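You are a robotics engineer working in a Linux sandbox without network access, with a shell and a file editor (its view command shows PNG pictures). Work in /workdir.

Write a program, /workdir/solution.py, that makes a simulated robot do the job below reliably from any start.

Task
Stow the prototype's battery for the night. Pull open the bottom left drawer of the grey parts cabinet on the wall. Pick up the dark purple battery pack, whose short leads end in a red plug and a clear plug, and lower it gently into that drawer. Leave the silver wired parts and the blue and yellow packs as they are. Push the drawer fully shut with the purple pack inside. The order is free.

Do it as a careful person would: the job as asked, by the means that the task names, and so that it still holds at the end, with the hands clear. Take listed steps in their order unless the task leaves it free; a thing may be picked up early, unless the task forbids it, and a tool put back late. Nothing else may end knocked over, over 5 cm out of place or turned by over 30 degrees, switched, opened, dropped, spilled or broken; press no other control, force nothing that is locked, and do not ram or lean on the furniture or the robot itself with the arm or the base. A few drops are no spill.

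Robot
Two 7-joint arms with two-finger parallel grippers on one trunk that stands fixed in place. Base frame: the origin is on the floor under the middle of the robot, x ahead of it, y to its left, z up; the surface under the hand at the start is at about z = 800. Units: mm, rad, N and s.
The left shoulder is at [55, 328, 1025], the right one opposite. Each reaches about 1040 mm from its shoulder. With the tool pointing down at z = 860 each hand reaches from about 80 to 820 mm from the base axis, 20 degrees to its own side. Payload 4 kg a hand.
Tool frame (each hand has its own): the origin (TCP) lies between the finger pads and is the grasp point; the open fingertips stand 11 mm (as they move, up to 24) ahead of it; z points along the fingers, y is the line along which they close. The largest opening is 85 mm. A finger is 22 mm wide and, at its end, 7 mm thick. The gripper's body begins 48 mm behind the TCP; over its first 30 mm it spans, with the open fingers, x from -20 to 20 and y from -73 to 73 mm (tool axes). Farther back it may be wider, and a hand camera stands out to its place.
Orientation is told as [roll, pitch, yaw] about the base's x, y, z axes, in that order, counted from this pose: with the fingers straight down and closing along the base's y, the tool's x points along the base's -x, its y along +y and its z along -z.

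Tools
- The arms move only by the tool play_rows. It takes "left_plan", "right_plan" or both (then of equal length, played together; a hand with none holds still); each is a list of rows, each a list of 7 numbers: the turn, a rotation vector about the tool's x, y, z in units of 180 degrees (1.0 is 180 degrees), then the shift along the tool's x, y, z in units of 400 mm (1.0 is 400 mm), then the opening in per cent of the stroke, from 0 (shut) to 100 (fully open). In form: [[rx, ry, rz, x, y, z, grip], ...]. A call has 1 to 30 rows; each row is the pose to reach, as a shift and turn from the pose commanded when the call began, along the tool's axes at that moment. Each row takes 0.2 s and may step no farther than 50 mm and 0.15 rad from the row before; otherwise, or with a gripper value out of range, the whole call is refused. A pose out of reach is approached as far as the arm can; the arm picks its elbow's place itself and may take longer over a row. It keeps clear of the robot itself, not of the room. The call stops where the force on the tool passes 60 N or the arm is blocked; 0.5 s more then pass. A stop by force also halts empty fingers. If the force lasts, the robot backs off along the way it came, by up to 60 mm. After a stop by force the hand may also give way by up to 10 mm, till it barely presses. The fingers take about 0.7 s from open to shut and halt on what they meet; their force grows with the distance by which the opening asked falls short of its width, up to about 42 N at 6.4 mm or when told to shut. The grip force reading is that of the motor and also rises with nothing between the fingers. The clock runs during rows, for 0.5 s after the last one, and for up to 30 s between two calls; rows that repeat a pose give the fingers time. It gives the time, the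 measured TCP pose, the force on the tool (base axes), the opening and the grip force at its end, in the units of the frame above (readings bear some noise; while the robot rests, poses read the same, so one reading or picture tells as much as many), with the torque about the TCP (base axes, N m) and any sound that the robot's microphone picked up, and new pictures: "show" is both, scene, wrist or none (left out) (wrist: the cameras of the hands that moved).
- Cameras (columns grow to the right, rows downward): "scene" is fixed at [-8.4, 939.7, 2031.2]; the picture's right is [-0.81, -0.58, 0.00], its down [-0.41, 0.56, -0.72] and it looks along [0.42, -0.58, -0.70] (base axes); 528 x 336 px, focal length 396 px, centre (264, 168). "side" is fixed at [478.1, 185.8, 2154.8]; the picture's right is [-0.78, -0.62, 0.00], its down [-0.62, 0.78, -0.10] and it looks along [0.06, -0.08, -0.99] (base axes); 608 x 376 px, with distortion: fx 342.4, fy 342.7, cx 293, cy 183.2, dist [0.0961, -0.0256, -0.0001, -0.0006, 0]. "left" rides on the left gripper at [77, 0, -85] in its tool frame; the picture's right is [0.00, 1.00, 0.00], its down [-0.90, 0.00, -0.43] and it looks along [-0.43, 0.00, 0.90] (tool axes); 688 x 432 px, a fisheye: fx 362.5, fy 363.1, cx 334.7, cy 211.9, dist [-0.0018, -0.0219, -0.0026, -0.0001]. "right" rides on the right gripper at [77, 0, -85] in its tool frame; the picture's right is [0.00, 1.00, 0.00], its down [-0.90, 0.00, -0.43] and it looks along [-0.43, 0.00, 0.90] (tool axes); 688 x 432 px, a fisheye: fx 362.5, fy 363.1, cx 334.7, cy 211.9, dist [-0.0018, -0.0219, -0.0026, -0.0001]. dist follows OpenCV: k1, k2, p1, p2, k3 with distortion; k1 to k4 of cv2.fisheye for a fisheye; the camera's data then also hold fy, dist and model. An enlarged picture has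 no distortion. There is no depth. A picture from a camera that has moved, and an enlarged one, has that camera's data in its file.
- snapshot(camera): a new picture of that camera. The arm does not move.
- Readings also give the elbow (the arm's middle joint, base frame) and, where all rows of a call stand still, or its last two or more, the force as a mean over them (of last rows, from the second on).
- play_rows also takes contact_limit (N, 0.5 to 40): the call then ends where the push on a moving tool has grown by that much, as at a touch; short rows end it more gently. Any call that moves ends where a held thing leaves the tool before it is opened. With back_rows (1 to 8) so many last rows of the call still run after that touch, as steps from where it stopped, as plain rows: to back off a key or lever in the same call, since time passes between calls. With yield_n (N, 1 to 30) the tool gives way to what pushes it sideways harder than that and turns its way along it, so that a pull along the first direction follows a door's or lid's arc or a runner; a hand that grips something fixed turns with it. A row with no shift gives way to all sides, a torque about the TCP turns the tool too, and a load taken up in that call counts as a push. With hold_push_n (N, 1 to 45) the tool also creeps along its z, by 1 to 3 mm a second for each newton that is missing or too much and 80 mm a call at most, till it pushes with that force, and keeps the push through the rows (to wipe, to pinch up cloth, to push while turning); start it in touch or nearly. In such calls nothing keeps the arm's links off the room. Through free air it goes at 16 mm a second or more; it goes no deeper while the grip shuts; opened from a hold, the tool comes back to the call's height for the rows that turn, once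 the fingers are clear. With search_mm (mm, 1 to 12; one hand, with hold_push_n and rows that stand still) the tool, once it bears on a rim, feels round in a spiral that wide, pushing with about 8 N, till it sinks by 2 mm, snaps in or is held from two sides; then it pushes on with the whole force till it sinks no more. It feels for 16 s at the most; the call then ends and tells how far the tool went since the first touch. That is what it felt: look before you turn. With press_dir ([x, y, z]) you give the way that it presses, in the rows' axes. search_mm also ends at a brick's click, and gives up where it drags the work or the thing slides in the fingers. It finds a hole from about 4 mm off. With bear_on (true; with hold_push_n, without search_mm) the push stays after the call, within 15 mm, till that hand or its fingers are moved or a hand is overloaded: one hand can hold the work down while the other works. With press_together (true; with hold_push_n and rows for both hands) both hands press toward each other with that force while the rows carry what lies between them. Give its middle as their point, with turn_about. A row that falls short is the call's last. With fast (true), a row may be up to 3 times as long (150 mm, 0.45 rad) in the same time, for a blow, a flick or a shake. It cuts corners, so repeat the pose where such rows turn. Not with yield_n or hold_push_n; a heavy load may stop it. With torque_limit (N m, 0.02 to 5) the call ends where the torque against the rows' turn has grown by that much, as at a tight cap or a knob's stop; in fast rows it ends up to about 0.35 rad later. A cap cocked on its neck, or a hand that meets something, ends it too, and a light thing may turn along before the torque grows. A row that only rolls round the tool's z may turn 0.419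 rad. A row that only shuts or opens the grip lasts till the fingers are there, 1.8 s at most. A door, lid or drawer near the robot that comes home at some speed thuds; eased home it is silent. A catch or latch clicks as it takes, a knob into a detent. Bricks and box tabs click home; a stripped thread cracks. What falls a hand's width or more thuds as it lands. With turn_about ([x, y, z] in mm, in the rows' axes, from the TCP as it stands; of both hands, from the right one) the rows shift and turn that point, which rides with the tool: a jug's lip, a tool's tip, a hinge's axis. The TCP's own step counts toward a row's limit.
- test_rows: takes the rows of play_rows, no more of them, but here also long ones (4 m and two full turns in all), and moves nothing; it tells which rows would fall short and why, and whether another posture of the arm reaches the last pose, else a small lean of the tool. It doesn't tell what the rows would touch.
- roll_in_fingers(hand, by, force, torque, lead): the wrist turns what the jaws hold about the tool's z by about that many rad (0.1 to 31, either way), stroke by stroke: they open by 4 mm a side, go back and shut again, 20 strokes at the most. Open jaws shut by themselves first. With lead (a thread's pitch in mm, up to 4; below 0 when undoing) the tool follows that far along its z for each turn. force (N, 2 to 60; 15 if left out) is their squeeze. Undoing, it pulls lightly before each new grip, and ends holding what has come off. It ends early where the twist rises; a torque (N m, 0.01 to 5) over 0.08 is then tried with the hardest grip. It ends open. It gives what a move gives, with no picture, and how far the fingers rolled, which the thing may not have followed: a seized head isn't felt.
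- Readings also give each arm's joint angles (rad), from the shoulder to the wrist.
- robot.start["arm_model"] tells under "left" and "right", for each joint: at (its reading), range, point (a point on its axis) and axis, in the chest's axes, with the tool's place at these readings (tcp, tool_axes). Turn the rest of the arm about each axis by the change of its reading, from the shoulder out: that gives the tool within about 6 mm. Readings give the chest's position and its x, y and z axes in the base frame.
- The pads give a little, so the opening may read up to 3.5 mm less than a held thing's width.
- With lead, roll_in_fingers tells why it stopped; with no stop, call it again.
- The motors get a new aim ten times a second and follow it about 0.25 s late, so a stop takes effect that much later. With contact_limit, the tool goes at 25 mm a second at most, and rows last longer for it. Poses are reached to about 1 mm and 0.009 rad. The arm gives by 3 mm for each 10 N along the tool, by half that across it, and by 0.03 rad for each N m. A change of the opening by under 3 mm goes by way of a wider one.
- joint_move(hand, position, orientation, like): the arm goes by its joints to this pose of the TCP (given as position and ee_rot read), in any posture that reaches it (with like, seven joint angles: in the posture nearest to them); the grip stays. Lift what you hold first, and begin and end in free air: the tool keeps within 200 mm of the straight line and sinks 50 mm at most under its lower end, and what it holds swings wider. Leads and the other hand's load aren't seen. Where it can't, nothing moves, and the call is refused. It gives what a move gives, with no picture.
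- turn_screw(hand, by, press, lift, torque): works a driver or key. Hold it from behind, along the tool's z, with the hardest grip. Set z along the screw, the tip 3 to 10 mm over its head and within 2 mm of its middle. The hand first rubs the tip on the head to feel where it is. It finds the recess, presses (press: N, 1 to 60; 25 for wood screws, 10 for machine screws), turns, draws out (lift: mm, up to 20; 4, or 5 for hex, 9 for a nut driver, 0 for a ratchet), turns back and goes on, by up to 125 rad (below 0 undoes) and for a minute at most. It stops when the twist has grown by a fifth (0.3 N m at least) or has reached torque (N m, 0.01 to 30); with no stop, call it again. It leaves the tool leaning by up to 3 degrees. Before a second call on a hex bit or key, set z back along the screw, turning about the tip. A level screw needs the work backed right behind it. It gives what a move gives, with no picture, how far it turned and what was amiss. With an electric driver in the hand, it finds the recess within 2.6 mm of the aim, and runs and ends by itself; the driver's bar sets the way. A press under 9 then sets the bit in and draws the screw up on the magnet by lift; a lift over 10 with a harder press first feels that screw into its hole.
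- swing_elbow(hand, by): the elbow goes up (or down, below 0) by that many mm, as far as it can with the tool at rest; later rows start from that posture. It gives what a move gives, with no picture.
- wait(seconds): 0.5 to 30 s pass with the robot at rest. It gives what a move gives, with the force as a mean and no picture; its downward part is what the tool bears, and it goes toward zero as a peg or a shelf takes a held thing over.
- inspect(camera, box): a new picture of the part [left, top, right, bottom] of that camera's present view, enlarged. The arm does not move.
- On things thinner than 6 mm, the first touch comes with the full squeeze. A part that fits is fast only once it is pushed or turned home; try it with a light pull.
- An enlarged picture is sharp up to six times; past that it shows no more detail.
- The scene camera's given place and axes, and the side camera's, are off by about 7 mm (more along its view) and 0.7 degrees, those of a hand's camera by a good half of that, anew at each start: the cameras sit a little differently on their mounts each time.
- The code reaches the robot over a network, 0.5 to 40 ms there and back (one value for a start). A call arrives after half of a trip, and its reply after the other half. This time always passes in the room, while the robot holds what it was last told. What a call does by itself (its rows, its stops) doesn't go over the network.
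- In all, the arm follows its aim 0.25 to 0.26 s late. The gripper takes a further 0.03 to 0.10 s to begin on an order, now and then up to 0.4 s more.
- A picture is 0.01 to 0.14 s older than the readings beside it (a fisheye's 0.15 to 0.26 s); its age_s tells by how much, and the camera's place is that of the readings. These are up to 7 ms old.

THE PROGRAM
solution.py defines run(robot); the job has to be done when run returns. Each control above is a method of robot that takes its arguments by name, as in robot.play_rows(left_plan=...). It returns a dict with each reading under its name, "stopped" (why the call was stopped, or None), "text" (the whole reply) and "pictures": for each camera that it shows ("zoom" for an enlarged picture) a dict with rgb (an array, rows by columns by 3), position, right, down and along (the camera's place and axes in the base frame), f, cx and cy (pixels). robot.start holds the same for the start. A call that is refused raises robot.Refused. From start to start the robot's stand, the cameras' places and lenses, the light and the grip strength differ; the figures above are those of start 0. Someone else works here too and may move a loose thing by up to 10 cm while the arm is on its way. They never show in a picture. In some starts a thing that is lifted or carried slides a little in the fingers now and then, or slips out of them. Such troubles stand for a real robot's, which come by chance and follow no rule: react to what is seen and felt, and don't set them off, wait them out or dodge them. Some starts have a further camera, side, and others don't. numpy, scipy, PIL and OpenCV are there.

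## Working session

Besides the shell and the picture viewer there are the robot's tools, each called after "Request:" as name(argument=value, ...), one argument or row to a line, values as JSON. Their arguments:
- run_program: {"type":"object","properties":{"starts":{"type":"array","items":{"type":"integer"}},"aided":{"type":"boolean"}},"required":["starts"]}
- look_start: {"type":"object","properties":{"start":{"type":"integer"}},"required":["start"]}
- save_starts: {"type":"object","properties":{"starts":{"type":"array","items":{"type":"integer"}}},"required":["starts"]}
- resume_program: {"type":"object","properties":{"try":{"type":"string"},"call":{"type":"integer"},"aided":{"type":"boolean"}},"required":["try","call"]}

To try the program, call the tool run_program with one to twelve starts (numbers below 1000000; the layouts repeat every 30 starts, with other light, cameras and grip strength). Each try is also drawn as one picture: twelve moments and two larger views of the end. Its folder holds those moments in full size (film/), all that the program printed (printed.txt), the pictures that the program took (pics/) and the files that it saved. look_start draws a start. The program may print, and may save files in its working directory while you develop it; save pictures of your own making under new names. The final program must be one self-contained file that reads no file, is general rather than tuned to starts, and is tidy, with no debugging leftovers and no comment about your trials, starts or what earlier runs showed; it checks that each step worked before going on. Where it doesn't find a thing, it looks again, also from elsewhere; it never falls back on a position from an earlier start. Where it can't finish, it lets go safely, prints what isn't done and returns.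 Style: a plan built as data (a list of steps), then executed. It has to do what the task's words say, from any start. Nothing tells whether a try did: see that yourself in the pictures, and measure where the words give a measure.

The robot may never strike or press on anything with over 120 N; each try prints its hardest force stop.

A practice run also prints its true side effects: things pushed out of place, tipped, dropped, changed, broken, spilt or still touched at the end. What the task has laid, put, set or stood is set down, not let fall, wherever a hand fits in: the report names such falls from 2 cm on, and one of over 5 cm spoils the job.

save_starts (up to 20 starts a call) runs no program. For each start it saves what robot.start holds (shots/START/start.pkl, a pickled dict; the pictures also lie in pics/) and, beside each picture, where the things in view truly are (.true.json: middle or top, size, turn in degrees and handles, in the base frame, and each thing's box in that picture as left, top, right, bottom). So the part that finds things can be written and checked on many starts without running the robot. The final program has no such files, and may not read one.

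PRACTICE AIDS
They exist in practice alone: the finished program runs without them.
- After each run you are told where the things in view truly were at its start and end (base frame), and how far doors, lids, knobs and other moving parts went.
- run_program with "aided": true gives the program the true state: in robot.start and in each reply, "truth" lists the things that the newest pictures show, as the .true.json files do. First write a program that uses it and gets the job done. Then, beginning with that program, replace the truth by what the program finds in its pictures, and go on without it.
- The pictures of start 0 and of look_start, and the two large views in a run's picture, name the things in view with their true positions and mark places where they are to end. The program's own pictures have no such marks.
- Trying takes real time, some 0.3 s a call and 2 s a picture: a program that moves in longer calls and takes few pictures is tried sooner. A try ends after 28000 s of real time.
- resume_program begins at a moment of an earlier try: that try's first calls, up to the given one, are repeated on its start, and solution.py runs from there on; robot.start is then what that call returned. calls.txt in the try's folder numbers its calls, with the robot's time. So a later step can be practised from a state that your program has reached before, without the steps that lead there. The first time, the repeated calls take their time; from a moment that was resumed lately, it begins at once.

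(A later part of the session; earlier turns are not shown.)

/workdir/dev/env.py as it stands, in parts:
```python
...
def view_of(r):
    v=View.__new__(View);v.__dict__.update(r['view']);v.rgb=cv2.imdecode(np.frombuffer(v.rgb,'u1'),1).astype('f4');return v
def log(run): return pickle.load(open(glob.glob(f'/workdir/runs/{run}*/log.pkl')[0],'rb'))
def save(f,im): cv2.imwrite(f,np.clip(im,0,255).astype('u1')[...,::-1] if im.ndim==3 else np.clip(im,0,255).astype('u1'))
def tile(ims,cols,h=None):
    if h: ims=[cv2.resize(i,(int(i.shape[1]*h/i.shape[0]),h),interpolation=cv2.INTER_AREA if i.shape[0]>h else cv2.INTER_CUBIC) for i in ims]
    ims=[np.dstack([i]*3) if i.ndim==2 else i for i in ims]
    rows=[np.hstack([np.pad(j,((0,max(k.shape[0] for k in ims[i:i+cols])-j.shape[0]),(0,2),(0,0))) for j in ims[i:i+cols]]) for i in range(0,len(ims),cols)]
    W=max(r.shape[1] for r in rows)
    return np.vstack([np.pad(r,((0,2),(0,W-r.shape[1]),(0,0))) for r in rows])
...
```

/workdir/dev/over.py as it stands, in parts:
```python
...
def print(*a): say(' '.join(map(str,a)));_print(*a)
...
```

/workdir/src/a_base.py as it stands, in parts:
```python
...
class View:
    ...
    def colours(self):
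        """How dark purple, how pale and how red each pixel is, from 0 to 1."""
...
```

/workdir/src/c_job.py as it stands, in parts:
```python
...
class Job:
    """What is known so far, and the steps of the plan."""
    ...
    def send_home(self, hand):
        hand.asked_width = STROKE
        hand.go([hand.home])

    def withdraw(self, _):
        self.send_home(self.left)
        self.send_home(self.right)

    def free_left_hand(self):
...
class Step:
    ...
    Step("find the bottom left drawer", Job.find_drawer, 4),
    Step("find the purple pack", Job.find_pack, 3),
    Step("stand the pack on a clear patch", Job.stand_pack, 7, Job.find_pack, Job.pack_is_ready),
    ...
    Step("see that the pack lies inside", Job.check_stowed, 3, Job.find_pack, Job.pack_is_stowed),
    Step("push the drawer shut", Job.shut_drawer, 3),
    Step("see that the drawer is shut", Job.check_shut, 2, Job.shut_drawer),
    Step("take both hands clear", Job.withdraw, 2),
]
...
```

```bash
cd /workdir && cut -c1-210 runs/017_start12/trace.txt | head -130
```

```text
== [0] 0s check the hand cameras
== [2] 0s find the bottom left drawer
   [3] joint_move right [ 535. -135. 1132.] [-0.1  0.1 -1.   2.1  1.6  0.8  1.1]
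      [4] r [ 535.1 -134.5 1133.3] w85.3 F[ 0.  -0.7  0. ] q[-0.1  0.1 -1.   2.1  1.6  0.8  1.1] el1443.1 
      [6] r [ 535.9  -33.6 1131.5] w85.3 F[-0.3 -0.3 -0.2] q[ 0.2  0.4 -1.   1.9  1.6  1.2  1.1] el1417.2 
      [9] r [ 657.7   30.  1110.1] w85.3 F[-0.3 -0.3 -0.7] q[ 0.7  0.8 -0.5  1.6  2.1  1.5  2.4] el1315.3 
      [10] r [ 758.1   28.8 1111.1] w85.3 F[-0.3  0.   0.4] q[ 0.6  0.9 -0.4  1.3  2.2  1.3  2.5] el1282.5 
      [12] r [ 760.3  131.5 1110.7] w85.3 F[ 0.5 -0.3 -0.6] q[ 0.7  1.1 -0.5  0.9  2.1  1.3  2.8] el1219.8 
 drawer [ 877.8   76.6 1106.4] -0.34 0.0
== [13] 21.5s find the purple pack
   [14] joint_move left [ 393.  299. 1090.] [-0.1 -0.2 -0.2  2.  -0.   0.9 -0.1]
      [15] l [ 392.   298.8 1090.7] w85.2 F[-1.4 -0.5 -0.1] q[-0.1 -0.3 -0.2  2.  -0.   0.9 -0.1] el1432.3 
      [18] l [ 394.5  579.3 1089.2] w85.2 F[ 0.6  0.2 -0.1] q[-0.3  0.   0.6  1.8 -0.4  1.1  1.1] el1448.6 
      [21] l [ 581.8  575.3 1092. ] w85.2 F[ 0.5  0.1 -0.7] q[-0.2  0.4  0.5  1.4 -0.5  1.1  0.8] el1412.8 
      [24] l [ 564.5  300.9 1092.5] w85.2 F[-0.1  0.3  0.1] q[ 0.4  0.2  0.4  1.6 -0.1  0.9  0. ] el1439.7 
      [27] l [576.5 665.8 977.5] w85.2 F[ 0.6 -0.8 -0.2] q[-0.3  0.5  0.5  1.5 -0.5  0.8  0.5] el1384.3 
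      [29] l [607.  610.2 981. ] w85.2 F[ 0.4 -0.8  0.9] q[-0.1  0.5  0.6  1.5 -0.5  0.8  0.4] el1382.9 
      [31] l [639.  553.1 982. ] w85.2 F[ 0.   0.2 -0.2] q[ 0.   0.5  0.6  1.5 -0.4  0.7  0.2] el1379.9 
 fit_pack [618. 616. 856.] -> front[620.4 607.8 842.6] -86.8 t0 m0.62 | D0.0 pur[619 605 843] -88.0 0 red[608 541 846] 162.0 82
== [32] 46.5s stand the pack on a clear patch
   [33] test_rows: left hand would fall short: row 4, 5 (row 4: the arm would meet the other arm; short by 82.0 mm and 0.349 rad; no clear posture reaches the last pose from here; it does with the tool turned b
      [34] l [ 639.5  553.3 1030.2] w85.2 F[0.3 0.4 0.8] q[ 0.   0.6  0.6  1.3 -0.4  1.   0.1] el1378.3 
   [35] joint_move left [ 591.  606. 1030.] [-0.1  0.5  0.8  1.4 -0.8  1.1  1. ]
      [36] l [590.7 606.6 967.4] w85.2 F[-0.5 -0.2  0.4] q[-0.5  0.5  0.4  1.9 -1.6  0.6  2. ] el1400.2 
      [37] l [590.6 604.7 892.4] w85.2 F[-0.5  0.6 -0.9] q[-0.5  0.6  0.3  2.  -1.9  0.7  2.3] el1367.8 
 last look front[620.5 606.4 842.6] -87.4 t0 m0.66 | D0.0 pur[619 605 843] -88.0 0 red[608 541 846] 162.0 82 cle[616 676 848] -151.0 86
      [39] l [606.4 606.5 855.5] w85.2 F[-1.1 -0.2  0.6] q[-0.5  0.7  0.3  2.  -2.   0.7  2.4] el1338.1 
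      [40] l [606.4 607.2 857.1] w62.9 F[-0.2  0.7  4. ] q[-0.5  0.7  0.3  2.  -2.   0.7  2.4] el1338.1 
      [41] l [607.  607.5 900.9] w62.9 F[ 0.5  0.  -0.4] q[-0.5  0.6  0.3  2.  -1.8  0.7  2.3] el1368.5 
   [42] test_rows: left hand would fall short: row 2, 3 (row 2: the arm would meet the other arm; short by 80.0 mm and 0.332 rad; no clear posture reaches the last pose from here; it does with the tool turned b
      [43] l [ 608.5  609.3 1030. ] w62.9 F[ 0.4 -0.7 -1.1] q[-0.1  0.5  0.8  1.5 -0.9  1.   1.1] el1381.9 
   [43] refused joint_move: it found no way there; nothing moved
   [44] joint_move left [ 482.  446. 1030.] [-0.   0.4  0.5  1.5 -0.4  1.4  0.9]
   [44] refused joint_move: it found no way there; nothing moved
   [45] joint_move left [ 419.  365. 1030.] [ 0.1  0.3  0.3  1.6 -0.1  1.5  0.7]
   [45] refused joint_move: it found no way there; nothing moved
Could not stand the pack on a clear patch: it found no way there; nothing moved.
== [45] 71.4s free the left hand
      [47] l [604.3 607.7 905.8] w62.7 F[-0.5  0.6 -0.6] q[-0.8  0.6 -0.1  1.9 -1.8  0.4  2.3] el1370.9 
      [48] l [607.4 606.2 868.8] w62.7 F[ 0.2 -0.7  0.8] q[-0.7  0.7 -0.   2.  -2.   0.5  2.5] el1350.4 STOP
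      [49] l [607.4 606.2 868.8] w84.9 F[-0.5  0.3  0.1] q[-0.7  0.7 -0.   2.  -2.   0.5  2.5] el1350.4 
      [50] l [591.4 605.7 907.4] w84.9 F[ 0.3 -0.7 -0.3] q[-0.8  0.6 -0.1  2.  -1.8  0.5  2.4] el1379.6 
      [51] l [591.7 605.2 937.3] w84.9 F[ 0.1  0.  -0.3] q[-0.8  0.5 -0.1  2.  -1.7  0.4  2.2] el1391.6 
      [52] l [591.  606.5 987.4] w84.9 F[ 0.6 -0.4 -0.1] q[-0.5  0.4  0.3  1.8 -1.   0.6  1.4] el1406.3 
== [52] 87.1s find the purple pack
      [54] l [581.5 657.4 967.8] w84.9 F[-0.2  0.2 -0.5] q[-0.2  0.6  0.6  1.6 -0.6  0.8  0.6] el1379.6 
      [56] l [612.6 599.  967.8] w84.9 F[0.5 0.5 0.2] q[-0.   0.6  0.7  1.6 -0.6  0.7  0.4] el1378.5 
      [58] l [638.7 543.2 968.3] w84.9 F[-0.2  0.1  0.2] q[ 0.1  0.6  0.7  1.6 -0.5  0.7  0.3] el1373.6 
 fit_pack [620.5 606.4 842.6] -> front[621.5 608.1 841.6] -88.1 t0 m0.58 | D0.0 pur[620 605 843] -89.0 0 red[609 542 845] 160.0 82
== [59] 92.1s stand the pack on a clear patch
   [60] test_rows: left hand would fall short: row 4, 5 (row 4: the arm would meet the other arm; short by 80.0 mm and 0.332 rad; no clear posture reaches the last pose from here; it does with the tool turned b
      [61] l [ 638.2  542.  1030.4] w84.9 F[0.1 0.4 1. ] q[ 0.1  0.6  0.8  1.3 -0.5  1.1  0.2] el1372.7 
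   [62] joint_move left [ 592.  607. 1030.] [-0.1  0.6  0.8  1.4 -0.8  1.1  1. ]
      [63] l [593.  607.6 967.7] w84.9 F[-0.9  0.   0.2] q[-0.5  0.5  0.4  1.9 -1.6  0.7  2. ] el1395.3 
      [64] l [591.9 606.1 889.8] w84.9 F[-0.4 -0.3  0.1] q[-0.5  0.6  0.3  2.  -1.9  0.7  2.3] el1364.0 
 last look front[621.7 606.7 841.6] -88.4 t0 m0.65 | D0.0 pur[620 605 843] -89.0 0 red[609 542 845] 160.0 82 cle[619 676 848] -153.0 86
      [66] l [607.  606.  856.8] w84.9 F[-0.3  0.6 -0.1] q[-0.5  0.7  0.3  2.  -1.9  0.7  2.4] el1335.6 
      [67] l [606.8 605.7 857.3] w63.3 F[0.2 0.4 3.3] q[-0.5  0.7  0.3  2.  -2.   0.7  2.4] el1340.6 
      [68] l [607.7 606.4 901.8] w63.3 F[0.3 0.2 0. ] q[-0.5  0.6  0.3  1.9 -1.8  0.7  2.3] el1364.6 
   [69] test_rows: left hand would fall short: row 2, 3 (row 2: the arm would meet the other arm; short by 76.0 mm and 0.314 rad; no clear posture reaches the last pose from here; it does with the tool turned b
      [70] l [ 611.7  606.1 1030.1] w63.3 F[-0.1  0.  -0.3] q[-0.1  0.5  0.8  1.5 -0.9  1.   1.1] el1383.4 
   [70] refused joint_move: it found no way there; nothing moved
   [71] joint_move left [ 484.  444. 1030.] [-0.   0.4  0.5  1.5 -0.4  1.4  0.9]
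   [71] refused joint_move: it found no way there; nothing moved
   [72] joint_move left [ 421.  362. 1030.] [ 0.1  0.3  0.3  1.6 -0.1  1.5  0.7]
   [72] refused joint_move: it found no way there; nothing moved
Could not stand the pack on a clear patch: it found no way there; nothing moved.
== [72] 117.4s free the left hand
      [74] l [605.9 605.9 906.4] w62.8 F[ 0.   0.4 -0.5] q[-0.8  0.6 -0.1  1.9 -1.7  0.4  2.3] el1372.1 
      [75] l [608.2 606.9 869.4] w62.8 F[ 0.5 -0.5  0.4] q[-0.8  0.7 -0.1  1.9 -1.9  0.5  2.5] el1349.7 STOP
      [76] l [607.  606.8 869.7] w84.8 F[ 1.1  0.9 -0.1] q[-0.8  0.7 -0.1  1.9 -1.9  0.5  2.5] el1349.1 
      [77] l [593.4 606.4 908.1] w84.8 F[ 0.7  0.4 -0.2] q[-0.8  0.6 -0.1  2.  -1.7  0.5  2.3] el1376.8 
      [78] l [593.8 607.  937.1] w84.8 F[ 0.3 -0.3 -0.6] q[-0.8  0.5 -0.1  1.9 -1.6  0.5  2.1] el1390.5 
      [79] l [592.3 606.1 987.7] w84.8 F[ 0.2  0.3 -1.1] q[-0.5  0.4  0.2  1.8 -1.   0.6  1.4] el1408.0 
== [79] 132.8s find the purple pack
      [81] l [583.3 657.9 967.2] w84.8 F[-0.1 -0.8 -0.4] q[-0.2  0.6  0.6  1.5 -0.6  0.8  0.6] el1377.6 
      [83] l [611.9 599.7 966.1] w84.8 F[-0.3  0.   0.9] q[-0.1  0.6  0.6  1.6 -0.5  0.7  0.4] el1381.2 
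      [85] l [638.7 543.6 968.7] w84.8 F[ 0.  -0.1 -0.3] q[ 0.1  0.6  0.7  1.5 -0.5  0.7  0.3] el1373.6 
 fit_pack [621.7 606.7 841.6] -> front[619.9 610.4 841.8] -88.1 t0 m0.58 | D0.0 pur[618 607 843] -89.0 0 red[608 544 845] 162.0 81
== [86] 137.9s stand the pack on a clear patch
   [87] test_rows: left hand would fall short: row 4, 5 (row 4: the arm would meet the other arm; short by 81.0 mm and 0.332 rad; no clear posture reaches the last pose from here; it does with the tool turned b
      [88] l [ 640.2  542.3 1028.7] w84.8 F[-0.2  0.1 -0.5] q[ 0.1  0.6  0.7  1.3 -0.4  1.1  0.2] el1372.6 
   [89] joint_move left [ 591.  609. 1030.] [-0.1  0.5  0.8  1.4 -0.8  1.1  1. ]
      [90] l [591.7 609.1 966.3] w84.8 F[ 0.5  0.3 -0.1] q[-0.5  0.5  0.4  1.9 -1.5  0.7  2. ] el1398.4 
      [91] l [589.9 609.  891.7] w84.8 F[ 0.6 -0.9  0.6] q[-0.5  0.6  0.3  2.  -1.9  0.7  2.3] el1366.6 
 last look front[619.7 609.  841.8] -88.0 t0 m0.58 | D0.0 pur[618 607 843] -89.0 0 red[608 544 845] 162.0 81 cle[617 679 848] -153.0 86
      [93] l [604.8 608.7 855.5] w84.8 F[-0.1  0.1 -1. ] q[-0.5  0.7  0.3  2.  -2.   0.7  2.4] el1337.0 
      [94] l [604.8 608.7 856.1] w63.3 F[-0.4 -0.3  1.9] q[-0.5  0.7  0.3  2.  -2.   0.7  2.4] el1337.0 
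      [95] l [606.6 609.2 900.5] w63.3 F[-0.1 -0.3  0. ] q[-0.5  0.6  0.3  2.  -1.8  0.7  2.3] el1366.5 
   [96] test_rows: left hand would fall short: row 2, 3 (row 2: the arm would meet the other arm; short by 80.0 mm and 0.332 rad; no clear posture reaches the last pose from here; it does with the tool turned b
      [97] l [ 606.6  610.3 1030.6] w63.3 F[ 0.2  0.9 -0.6] q[-0.1  0.5  0.8  1.5 -0.9  1.   1.1] el1384.4 
   [97] refused joint_move: it found no way there; nothing moved
   [98] joint_move left [ 481.  446. 1030.] [-0.   0.4  0.5  1.5 -0.4  1.4  0.9]
   [98] refused joint_move: it found no way there; nothing moved
   [99] joint_move left [ 419.  364. 1030.] [ 0.1  0.3  0.4  1.6 -0.1  1.5  0.7]
   [99] refused joint_move: it found no way there; nothing moved
Could not stand the pack on a clear patch: it found no way there; nothing moved.
== [99] 162.8s free the left hand
      [101] l [603.8 608.7 903.8] w63.3 F[-0.2 -0.1 -1.6] q[-0.8  0.6 -0.1  1.9 -1.8  0.4  2.3] el1368.6 
      [102] l [605.6 608.7 856.3] w63.3 F[0.1 0.  0.3] q[-0.7  0.7 -0.   2.  -2.   0.5  2.6] el1344.1 STOP
      [103] l [604.5 608.2 856.3] w85.1 F[-0.1  0.6  0. ] q[-0.7  0.7 -0.   2.  -2.   0.5  2.6] el1346.3 
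      [104] l [589.4 608.9 895.1] w85.1 F[ 0.   0.6 -0.1] q[-0.8  0.6 -0.1  2.  -1.8  0.5  2.4] el1369.7 
      [105] l [589.6 608.8 924.1] w85.1 F[-0.1  0.8 -0.2] q[-0.8  0.6 -0.1  2.  -1.7  0.5  2.2] el1382.7 
      [106] l [589.4 608.9 972.2] w85.1 F[ 0.8  0.9 -0.2] q[-0.5  0.4  0.2  1.8 -1.   0.6  1.4] el1403.7 
== [106] 179.6s find the purple pack
      [108] l [580.7 661.  969.8] w85.1 F[0.  0.  0.2] q[-0.2  0.6  0.6  1.5 -0.6  0.8  0.6] el1382.6 
      [110] l [611.7 601.6 966.9] w85.1 F[-0.2  0.   1.2] q[-0.1  0.6  0.6  1.6 -0.5  0.7  0.4] el1379.0 
      [112] l [638.3 542.6 966.6] w85.1 F[-0.3  0.  -0.2] q[ 0.1  0.6  0.7  1.6 -0.5  0.7  0.3] el1376.6 
 fit_pack [619.7 609.  841.8] -> front[624.2 612.4 840.5] -86.3 t0 m0.60 | D0.0 pur[623 609 843] -87.0 0 red[617 545 845] 165.0 81
== [113] 184.6s stand the pack on a clear patch
   [114] test_rows: left hand would fall short: row 4, 5 (row 4: the arm would meet the other arm; short by 81.0 mm and 0.332 rad; no clear posture reaches the last pose from here; it does with the tool turned 
      [115] l [ 636.8  544.1 1029.1] w85.1 F[ 0.2  0.  -0.1] q[ 0.1  0.6  0.7  1.3 -0.4  1.1  0.2] el1376.2 
   [116] joint_move left [ 595.  611. 1030.] [-0.1  0.6  0.9  1.4 -0.8  1.1  1. ]
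      [117] l [594.5 609.9 964.9] w85.1 F[-0.4 -0.5  0.7] q[-0.4  0.5  0.5  1.9 -1.6  0.7  2. ] el1394.7 
      [118] l [593.8 612.3 889.1] w85.1 F[ 0.  -0.5 -0.8] q[-0.4  0.7  0.5  2.  -1.9  0.8  2.3] el1357.3 
 last look front[624.8 610.8 840.5] -86.0 t0 m0.43 | D0.0 pur[623 609 843] -87.0 0 red[617 545 845] 165.0 81 cle[619 681 849] -151.0 85
      [120] l [611.9 608.4 856.3] w85.1 F[-0.5 -0.6  0.1] q[-0.4  0.7  0.5  2.  -2.   0.8  2.4] el1335.2 
      [121] l [611.6 608.8 857.2] w63.0 F[-0.9 -0.7  2.2] q[-0.4  0.7  0.5  2.  -2.   0.8  2.4] el1332.4 
      [122] l [613.8 608.6 900.2] w63.0 F[ 0.6 -0.8 -0.9] q[-0.4  0.6  0.5  2.  -1.9  0.7  2.2] el1358.3 
   [123] test_rows: left hand would fall short: row 2, 3 (row 2: the arm would meet the other arm; short by 81.0 mm and 0.332 rad; no clear posture reaches the last pose from here; it does with the tool turned 
      [124] l [ 613.5  609.1 1030.6] w63.0 F[ 0.3 -0.4 -1.3] q[-0.1  0.6  0.9  1.5 -0.9  1.   1.1] el1381.5 
   [124] refused joint_move: it found no way there; nothing moved
   [125] joint_move left [ 485.  444. 1030.] [-0.   0.4  0.6  1.5 -0.4  1.4  0.9]
   [125] refused joint_move: it found no way there; nothing moved
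   [126] joint_move left [ 421.  362. 1030.] [ 0.1  0.3  0.3  1.6 -0.1  1.5  0.7]
   [126] refused joint_move: it found no way there; nothing moved
Could not stand the pack on a clear patch: it found no way there; nothing moved.
== [126] 209.5s free the left hand
      [128] l [609.9 608.4 906.4] w63.0 F[ 0.5 -1.1 -1.4] q[-0.8  0.6 -0.1  1.9 -1.9  0.4  2.4] el1372.2 
      [129] l [612.8 609.6 869.2] w63.0 F[-0.6 -1.  -0.4] q[-0.7  0.7 -0.   2.  -2.   0.5  2.5] el1348.9 STOP
```

View /workdir/runs/017_start12/film.png

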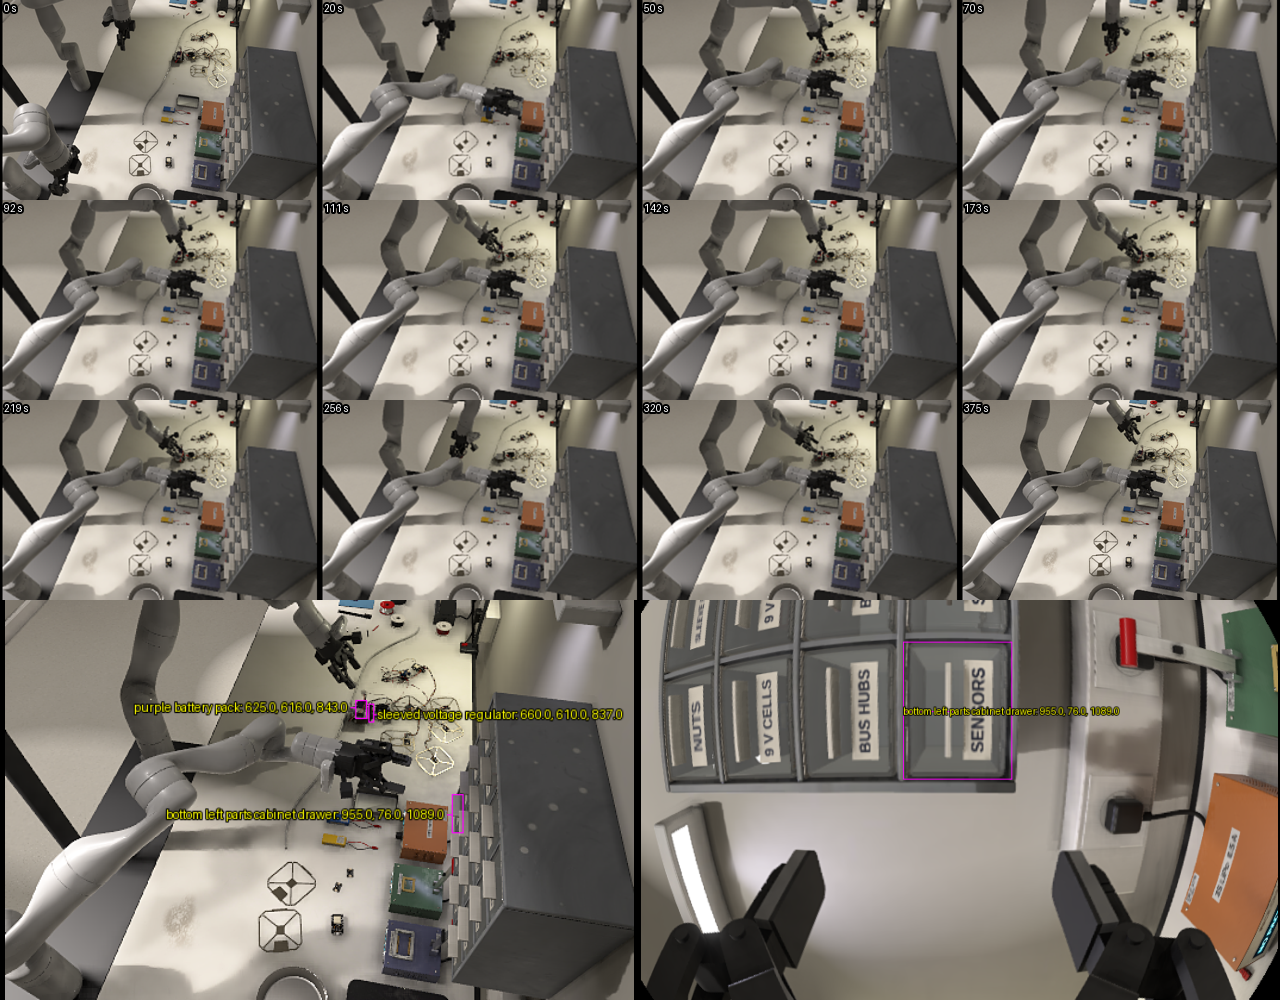

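```bash
cd /workdir && python - <<'E'
import re
p='src/c_job.py';s=open(p).read()
s=s.replace('''    Step("find the purple pack", Job.find_pack, 3),''','''    Step("take the right hand back", Job.park_right_hand, 2),
    Step("find the purple pack", Job.find_pack, 3),''')
s=s.replace('''    def withdraw(self, _):
        self.send_home(self.left)
        self.send_home(self.right)
''','''    def park_right_hand(self, _):
        self.send_home(self.right)

    def park_left_hand(self, _):
        self.send_home(self.left)
''')
s=s.replace('''    Step("take both hands clear", Job.withdraw, 2),''','''    Step("take the right hand clear", Job.park_right_hand, 2),''')
s=s.replace('''    Step("push the drawer shut", Job.shut_drawer, 3),''','''    Step("take the left hand clear", Job.park_left_hand, 2),
    Step("push the drawer shut", Job.shut_drawer, 3),''')
open(p,'w').write(s)
E
cat > dev/build.sh <<'E'
#!/bin/sh
cd /workdir && cat src/*.py dev/over.py > solution.py && python -c "import solution" ; rm -f trace.txt
E
chmod +x dev/build.sh; dev/build.sh
```

```text
(no output)
```

Request:
run_program(
  starts=[12],
  aided=true,
)

```text
start 12: the program ran to its end; ended at 199 s after 120 calls; force stops 0; side effects: none; picture: runs/018_start12/film.png
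truly, at the start (base frame, mm): bottom left parts cabinet drawer middle [955.0, 76.0, 1089.0], slid to 0.0 (shut 0.0, open 125.0); purple battery pack middle [619.0, 605.0, 843.0], turned -88.0 degrees; bottom left parts cabinet drawer inside top [956.0, 76.0, 1072.0], turned -90.0 degrees; parts dish middle [600.0, -295.0, 821.0], turned -90.0 degrees; bare spare frame middle [534.0, -130.0, 801.0], turned -20.0 degrees; red battery plug middle [608.0, 541.0, 846.0], turned 162.0 degrees; blue spare pack middle [620.0, 205.0, 808.0], turned 0.0 degrees
truly, at the end (base frame, mm): bottom left parts cabinet drawer middle [955.0, 76.0, 1089.0], slid to 0.0 (shut 0.0, open 125.0); purple battery pack middle [962.0, 74.0, 1086.0], turned -19.0 degrees; bottom left parts cabinet drawer inside top [956.0, 76.0, 1072.0], turned -90.0 degrees; parts dish middle [600.0, -295.0, 821.0], turned -90.0 degrees; bare spare frame middle [534.0, -130.0, 801.0], turned -20.0 degrees; blue spare pack middle [620.0, 205.0, 808.0], turned 0.0 degrees
truly, parts that move: bottom left parts cabinet drawer slides from 0 (shut) to 125 (open) mm: 0 at the start, 0 to 124.8 on the way, 0 at the end; programmer start key slides from 0 (shut) to 2 (open) mm: -0 at the start, -0 to -0 on the way, -0 at the end; programmer press arm turns from 0 (shut) to 100 (open) degrees: 100 at the start, 100 to 100 on the way, 100 at the end; third third parts cabinet drawer slides from 0 (shut) to 125 (open) mm: 0 at the start, 0 to 0 on the way, 0 at the end; bottom third parts cabinet drawer slides from 0 (shut) to 125 (open) mm: 0 at the start, 0 to 0 on the way, 0 at the end; sensor tester start key slides from 0 (shut) to 2 (open) mm: -0 at the start, -0 to -0 on the way, -0 at the end; sensor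 tester press arm turns from 0 (shut) to 100 (open) degrees: 100 at the start, 100 to 100 on the way, 100 at the end; bottom second parts cabinet drawer slides from 0 (shut) to 125 (open) mm: 0 at the start, 0 to 0 on the way, 0 at the end
Could not pick the pack up: the pack is no longer where it was seen.
The purple pack is in the bottom left drawer, and the drawer is shut.
```

```bash
cd /workdir && cut -c1-190 runs/018_start12/trace.txt | sed -n '10,200p'
```

```text
== [13] 18.7s take the right hand back
      [15] r [ 374.1 -335.3 1125. ] w85.3 F[-0.5 -0.1 -0.2] q[-1.3  0.1 -1.4  1.6  0.1  1.5  3.1] el1446.7 
== [15] 23.9s find the purple pack
   [16] joint_move left [ 393.  299. 1090.] [-0.1 -0.3 -0.2  2.  -0.   0.9 -0.1]
      [17] l [ 392.8  299.  1090.4] w85.2 F[-0.5  0.1  1.2] q[-0.1 -0.3 -0.2  2.  -0.   0.9 -0.1] el1433.3 
      [20] l [ 392.5  578.2 1091.1] w85.2 F[-0.2 -0.1  0.3] q[-0.3  0.   0.6  1.8 -0.4  1.1  1.1] el1444.8 
      [23] l [ 583.7  578.6 1090.2] w85.2 F[-0.4 -0.4 -0.3] q[-0.2  0.4  0.5  1.4 -0.5  1.1  0.8] el1413.1 
      [26] l [ 563.5  299.3 1087.7] w85.2 F[0.4 0.4 0.5] q[ 0.4  0.2  0.4  1.7 -0.1  0.9  0. ] el1441.5 
      [29] l [579.6 667.5 985.5] w85.2 F[-0.6  0.1  0.4] q[-0.3  0.5  0.6  1.5 -0.5  0.8  0.5] el1383.7 
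      [31] l [608.  610.6 981.2] w85.2 F[-0.9 -0.1  0.1] q[-0.1  0.5  0.6  1.5 -0.5  0.8  0.4] el1387.8 
      [33] l [637.8 551.1 981.2] w85.2 F[ 1.2 -0.8 -0.4] q[ 0.   0.6  0.6  1.5 -0.4  0.8  0.2] el1380.2 
 fit_pack [618. 616. 856.] -> front[620.8 607.7 844.1] -87.4 t0 m0.62 | D0.0 pur[619 605 843] -88.0 0 red[608 541 846] 162.0 82
== [34] 48.1s stand the pack on a clear patch
      [36] l [589.  606.2 967.9] w85.2 F[-0.3  0.2  0.1] q[-1.2  0.6 -0.8  1.9 -0.9  0.1  1.6] el1378.8 
      [37] l [591.5 604.5 893.6] w85.2 F[-0.4 -0.8  0.1] q[-1.4  0.9 -1.   2.  -0.8 -0.2  1.7] el1296.8 
 last look front[619.8 606.5 844.1] -87.5 t0 m0.66 | D0.0 pur[619 605 843] -88.0 0 red[608 541 846] 162.0 82 cle[616 676 848] -151.0 86
      [39] l [605.3 606.7 857.3] w85.2 F[-0.4 -0.1  0. ] q[-1.3  1.  -1.   1.9 -0.8 -0.3  1.7] el1256.3 
      [40] l [605.5 607.  858.1] w62.5 F[ 0.  -0.1  2.8] q[-1.3  1.  -1.   1.9 -0.8 -0.3  1.7] el1257.1 
      [41] l [606.  607.  902.7] w62.5 F[ 0.2 -0.3 -0.7] q[-1.3  0.8 -0.9  1.9 -0.9 -0.1  1.7] el1312.6 
      [43] l [360.7 282.3 876.5] w62.5 F[-0.1  0.  -0.6] q[0.5 0.7 0.3 1.7 0.1 1.4 0.4] el1330.7 
      [44] l [361.7 283.3 841.8] w62.5 F[ 0.3 -0.6 -0.7] q[0.5 0.8 0.3 1.7 0.  1.4 0.3] el1312.9 
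      [45] l [362.1 282.8 828.5] w62.5 F[-0.2 -0.6  0.5] q[0.5 0.8 0.3 1.7 0.  1.3 0.3] el1305.0 STOP
      [46] l [362.1 282.7 828.5] w84.7 F[ 0.  -0.1  1. ] q[0.5 0.8 0.3 1.7 0.  1.3 0.3] el1305.0 
      [47] l [372.7 275.7 868.8] w84.7 F[ 0.  -0.3 -0.2] q[0.5 0.8 0.3 1.6 0.  1.5 0.3] el1318.8 
      [48] l [373.1 275.6 930.3] w84.7 F[ 0.5  0.1 -0.4] q[0.5 0.6 0.3 1.7 0.1 1.5 0.4] el1378.4 
== [48] 73.9s pull the drawer open
      [50] r [ 744.1   55.6 1107.6] w24.7 F[-0.2  0.2  0.7] q[-0.3  1.3 -1.5  1.6  3.1  0.6  3. ] el1126.9 
      [51] r [ 824.9   54.2 1105.7] w24.7 F[ 0.5  0.2 -0.3] q[-0.2  1.4 -1.5  1.3  3.1  0.3  3. ] el1114.0 
      [52] r [ 856.3   53.7 1106.1] w24.7 F[-0.2  0.6  0.6] q[-0.2  1.4 -1.5  1.2  3.1  0.2  3. ] el1111.0 STOP
      [53] r [ 853.5   54.1 1105.9] w24.7 F[0.3 0.2 0.1] q[-0.2  1.4 -1.5  1.2  3.1  0.2  3. ] el1107.6 
      [54] r [ 853.6   54.2 1104.7] w3.0 F[-0.7 -0.5 -2.8] q[-0.2  1.4 -1.4  1.2  3.1  0.2  3. ] el1117.8 
      [55] r [ 744.    54.5 1104.5] w3.0 F[ 0.5 -1.7  0. ] q[-0.3  1.3 -1.5  1.7  3.1  0.6  2.9] el1134.2 
      [56] r [ 728.5   54.6 1104.4] w3.0 F[-0.5 -0.4 -0.2] q[-0.3  1.3 -1.5  1.7  3.1  0.6  2.9] el1139.8 STOP
 drawer [ 881.3   76.7 1106.4] -0.18 125.1
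== [56] 95.4s see how the pack stands
      [58] l [409.4 263.6 938.6] w84.7 F[0.1 1.  0.8] q[-0.2  0.4 -0.2  1.8 -0.3  1.2  2.4] el1407.3 
      [60] l [356.  298.6 940.5] w84.7 F[-0.2  0.  -0.1] q[-0.3  0.3 -0.2  1.9 -0.3  1.2  2.5] el1423.8 
      [62] l [302.7 337.9 939.5] w84.7 F[ 0.3  1.  -0.1] q[-0.5  0.3 -0.1  2.1 -0.2  1.2  2.6] el1432.0 
 fit_pack [350. 290. 814.] -> spine[351.4 290.5 813.7] -127.0 t0 m0.17 | D124.8 pur[350 292 814] -127.0 90 red[314 238 822] 63.0 104 cle[398 345 814] -128.0 64
== [63] 102.5s pick the pack up
      [65] l [374.4 324.9 944.2] w44.9 F[ 0.8 -0.6 -0.1] q[-0.5  0.8 -0.1  1.6 -0.4  1.7  2.7] el1322.1 
      [66] l [377.2 322.6 869.7] w44.9 F[-1.2 -0.6 -0.3] q[-0.5  0.9 -0.1  1.6 -0.4  1.6  2.8] el1281.1 
 last look spine[351.3 292.2 813.7] -126.7 t0 m0.04 | D124.8 pur[350 292 814] -127.0 90 cle[398 345 814] -128.0 64 red[314 238 822] 63.0 104
Could not pick the pack up: the pack is no longer where it was seen.
== [67] 109.0s free the left hand
      [68] l [378.1 322.3 899.9] w44.9 F[ 0.7 -0.6  0.9] q[-0.5  0.9 -0.1  1.6 -0.4  1.6  2.8] el1300.0 
      [69] l [376.7 321.8 948.9] w44.9 F[ 0.4  0.5 -0.4] q[-0.5  0.6 -0.1  1.6 -0.4  1.6  2.7] el1359.1 
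== [69] 112.1s find the purple pack
      [71] l [410.1 262.3 939.7] w84.8 F[ 0.3  0.5 -0.2] q[-0.2  0.4 -0.1  1.8 -0.3  1.2  2.4] el1406.8 
      [73] l [356.1 302.  937.8] w84.8 F[-0.1 -0.6  0.5] q[-0.3  0.3 -0.1  1.9 -0.3  1.2  2.5] el1418.6 
      [75] l [305.  339.2 941.1] w84.8 F[0.6 0.1 0.2] q[-0.4  0.3 -0.   2.  -0.2  1.2  2.7] el1430.9 
 fit_pack [351.4 290.5 813.7] -> spine[351.5 290.8 813.3] -127.1 t0 m0.18 | D124.7 pur[350 292 814] -127.0 90 red[314 238 822] 63.0 104 cle[398 345 814] -128.0 64
== [76] 116.8s see how the pack stands
      [78] l [412.8 263.6 937.1] w84.8 F[-0.7  0.9  0.2] q[-0.2  0.5 -0.1  1.8 -0.3  1.2  2.4] el1404.0 
      [80] l [356.  299.9 938.1] w84.8 F[-0.1 -0.5 -0.2] q[-0.3  0.3 -0.1  1.9 -0.3  1.2  2.5] el1421.0 
      [82] l [304.8 340.2 938. ] w84.8 F[0.  0.6 1.2] q[-0.4  0.3 -0.1  2.  -0.2  1.2  2.7] el1429.0 
 fit_pack [351.5 290.8 813.3] -> spine[351.4 290.7 813.9] -127.0 t0 m0.18 | D124.8 pur[350 292 814] -127.0 90 red[314 238 822] 63.0 104 cle[398 345 814] -128.0 64
== [83] 123.5s pick the pack up
      [85] l [378.  323.  945.2] w44.9 F[-0.4  0.2 -0.4] q[-0.5  0.8 -0.1  1.6 -0.4  1.7  2.7] el1323.1 
      [86] l [375.9 322.2 870.6] w44.9 F[-0.8 -0.1 -0.8] q[-0.5  0.9 -0.1  1.6 -0.4  1.6  2.8] el1282.2 
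 last look spine[351.5 292.2 813.9] -126.9 t0 m0.04 | D124.8 pur[350 292 814] -127.0 90 cle[398 345 814] -128.0 64 red[314 238 822] 63.0 104
      [88] l [365.3 308.9 837.5] w44.9 F[ 0.5 -0.3  0. ] q[-0.4  1.  -0.1  1.7 -0.4  1.5  2.8] el1268.2 
      [89] l [365.3 309.  837.7] w16.1 F[ 0.2 -0.9  0.9] q[-0.4  1.  -0.1  1.7 -0.4  1.5  2.8] el1268.2 
      [90] l [365.  309.1 897.4] w16.1 F[ 0.2 -0.1 -0.8] q[-0.4  0.8 -0.1  1.7 -0.4  1.6  2.8] el1304.6 
== [90] 136.9s lower the pack into the drawer
      [92] l [ 520.7  258.2 1221.8] w16.1 F[-0.6 -0.2 -0.4] q[-1.  -0.2 -1.   1.6 -0.2  0.9  0.1] el1432.5 
      [93] l [ 769.3   78.2 1216.5] w16.1 F[-0.1  0.2 -0.8] q[-2.5 -0.8 -2.1  0.5 -0.6  1.3 -0.1] el1319.0 
 held spine[ 783.8   78.1 1187. ] 0.0 t18 -> spine[ 788.3   79.9 1180.4] 0.0 t13 c0.65 | D124.6 pur[ 785   78 1186] -1.0 90 cle[ 717   86 1209] -1.0 46 red[ 848   81 1169] -5.0 84 [1163.0, 1
      [95] l [ 780.2   74.9 1175.3] w16.1 F[-0.5  0.2 -0.2] q[-2.4 -0.8 -2.1  0.7 -0.6  1.2 -0.1] el1313.8 
      [96] l [ 805.9   75.1 1163.3] w16.1 F[-0.2 -0.2 -1. ] q[-2.5 -0.9 -2.1  0.6 -0.6  1.2 -0.1] el1294.1 
      [97] l [ 826.9   75.6 1157.2] w16.1 F[-1.2  0.   0.6] q[-2.6 -0.9 -2.1  0.4 -0.7  1.3 -0.2] el1274.9 
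      [98] l [ 826.8   74.  1128. ] w16.1 F[-0.3  0.4 -0.9] q[-2.5 -0.9 -2.1  0.6 -0.7  1.2 -0.1] el1277.8 
      [99] l [ 826.8   74.  1127.9] w22.1 F[ 0.  -0.9  0.8] q[-2.5 -0.9 -2.1  0.6 -0.7  1.1 -0.1] el1276.9 
      [100] l [ 810.9   74.8 1173. ] w22.1 F[0.3 0.5 0. ] q[-2.5 -0.9 -2.1  0.5 -0.7  1.3 -0.2] el1289.9 
== [100] 160.6s see that the pack lies inside
      [101] l [ 766.2   41.5 1206.8] w85.0 F[ 0.  -0.6  0.3] q[-2.4 -0.8 -2.1  0.5 -0.6  1.3 -0.2] el1305.0 
      [103] l [ 765.2   85.8 1203.6] w85.0 F[-0.1 -1.1 -0.1] q[-2.4 -0.8 -2.1  0.7 -0.6  1.2 -0.1] el1327.0 
      [105] l [ 766.3  130.5 1206.3] w85.0 F[ 0.9 -0.2  0.4] q[-2.5 -0.7 -2.1  0.8 -0.6  1.2 -0. ] el1340.7 
 fit_pack [ 836.2   76.8 1096.4] -> spine[ 839.8   76.2 1084.8] -17.5 t0 m0.12 | D124.8 pur[ 837   74 1086] -19.0 90 cle[ 771  103 1086] -19.0 64 red[ 896   56 1101] 154.0 113
      [107] l [ 537.8  256.3 1217.6] w85.0 F[-0.3  0.  -0.2] q[-1.2 -0.2 -1.2  1.6 -0.2  0.9  0.1] el1434.7 
== [107] 170.0s take the left hand clear
      [109] l [ 372.8  336.5 1129.9] w85.0 F[ 0.8 -0.2 -0.3] q[-2.1 -0.6 -1.1  1.6 -0.6  1.8 -2.2] el1359.4 
== [109] 176.6s push the drawer shut
      [110] r [ 841.8   54.1 1104.3] w3.0 F[ 0.1 -0.6  0.4] q[-0.2  1.4 -1.5  1.3  3.1  0.2  3. ] el1112.9 
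      [111] r [ 853.7   54.  1104.1] w3.0 F[ 0.5 -0.7  0.2] q[-0.2  1.4 -1.5  1.2  3.1  0.2  3. ] el1110.5 STOP
   [111] heard: click
      [112] r [ 853.5   54.3 1102.6] w24.9 F[ 0.1 -0.2  0. ] q[-0.2  1.4 -1.5  1.2  3.1  0.2  3. ] el1106.0 
      [113] r [ 813.6   53.8 1102.3] w24.9 F[-0.1  0.8 -0.4] q[-0.3  1.4 -1.5  1.4  3.1  0.3  3. ] el1111.6 
      [114] r [ 753.    54.5 1103. ] w84.7 F[-0.9  0.7 -0.6] q[-0.3  1.4 -1.5  1.6  3.1  0.5  3. ] el1121.1 
== [114] 189.7s see that the drawer is shut
      [115] r [ 765.    35.6 1110.3] w84.7 F[ 0.7  0.1 -0.3] q[ 0.4  1.1 -0.9  1.3  2.4  1.5  2.7] el1234.4 
      [117] r [ 765.7  134.3 1112.2] w84.7 F[0.2 0.5 0.2] q[ 0.6  1.2 -0.8  0.9  2.4  1.5  2.9] el1183.1 
== [118] 194.1s take the right hand clear
      [120] r [ 372.5 -333.2 1127.8] w84.7 F[0.4 0.2 0. ] q[-1.2  0.5 -1.8  1.6  0.5  1.7  2.5] el1396.1 
The purple pack is in the bottom left drawer, and the drawer is shut.
```

View /workdir/runs/018_start12/film.png

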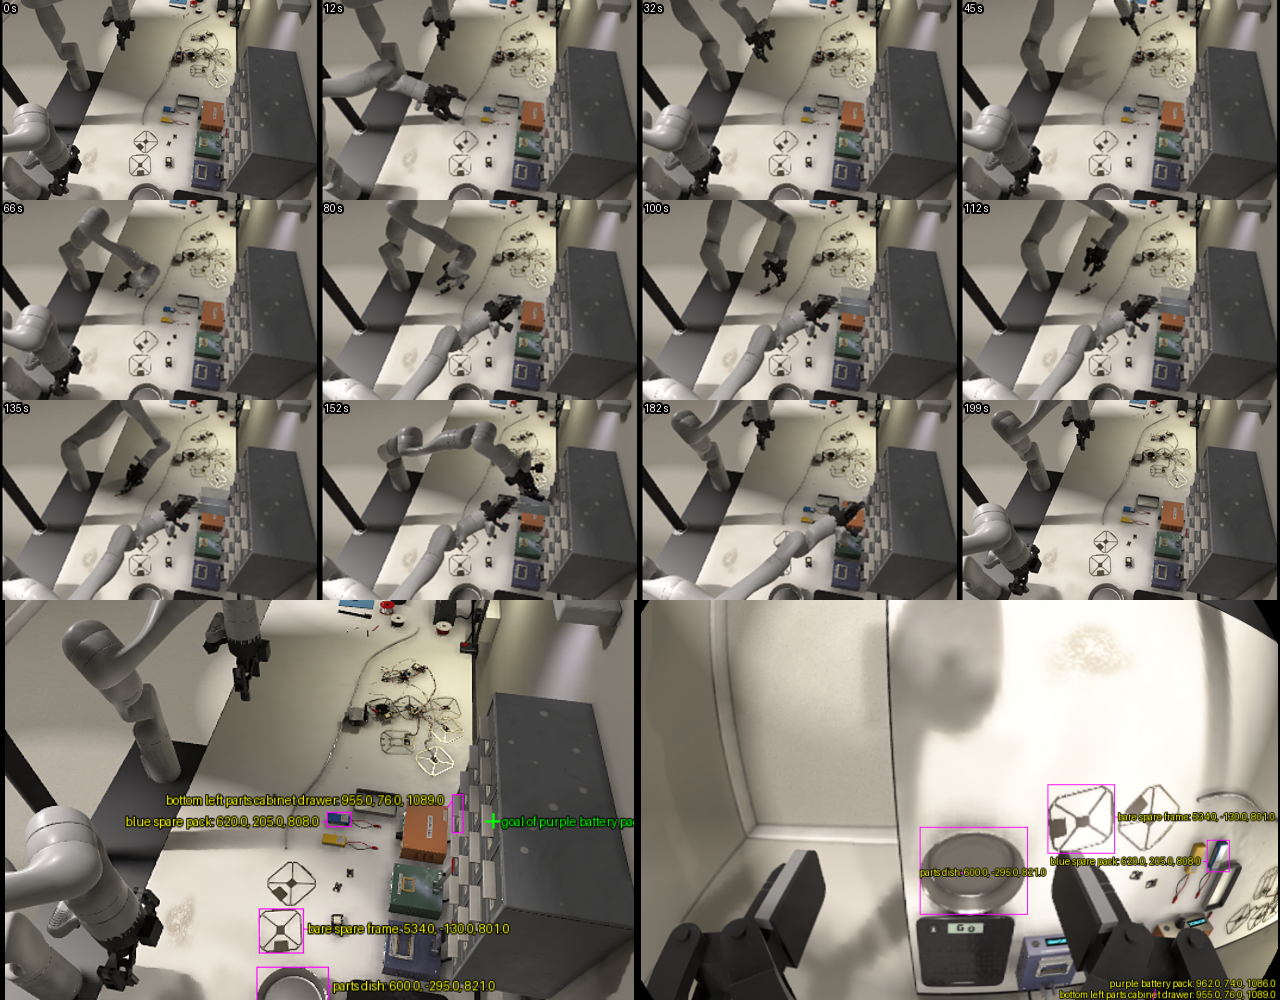

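```bash
cd /workdir && cat > dev/t4.py <<'E'
exec(open('dev/env.py').read())
L=log(sys.argv[1]);ns=[int(a) for a in sys.argv[2:]]
ims=[]
for r in L:
    if r['n'] in ns:
        v=view_of(r);print(r['n'],r['tag'],v.rgb.shape);ims+= [v.rgb,v.colours[...,[2,1,0]]*255]
save('view/a.png',tile(ims,4,380))
E
python dev/t4.py 018 34 61 67 94 104
```

```text
34 find_pack (688, 688, 3)
61 check_ready (688, 688, 3)
67 pick_up_pack (688, 688, 3)
94 lower_pack (688, 688, 3)
104 check_stowed (688, 688, 3)
```

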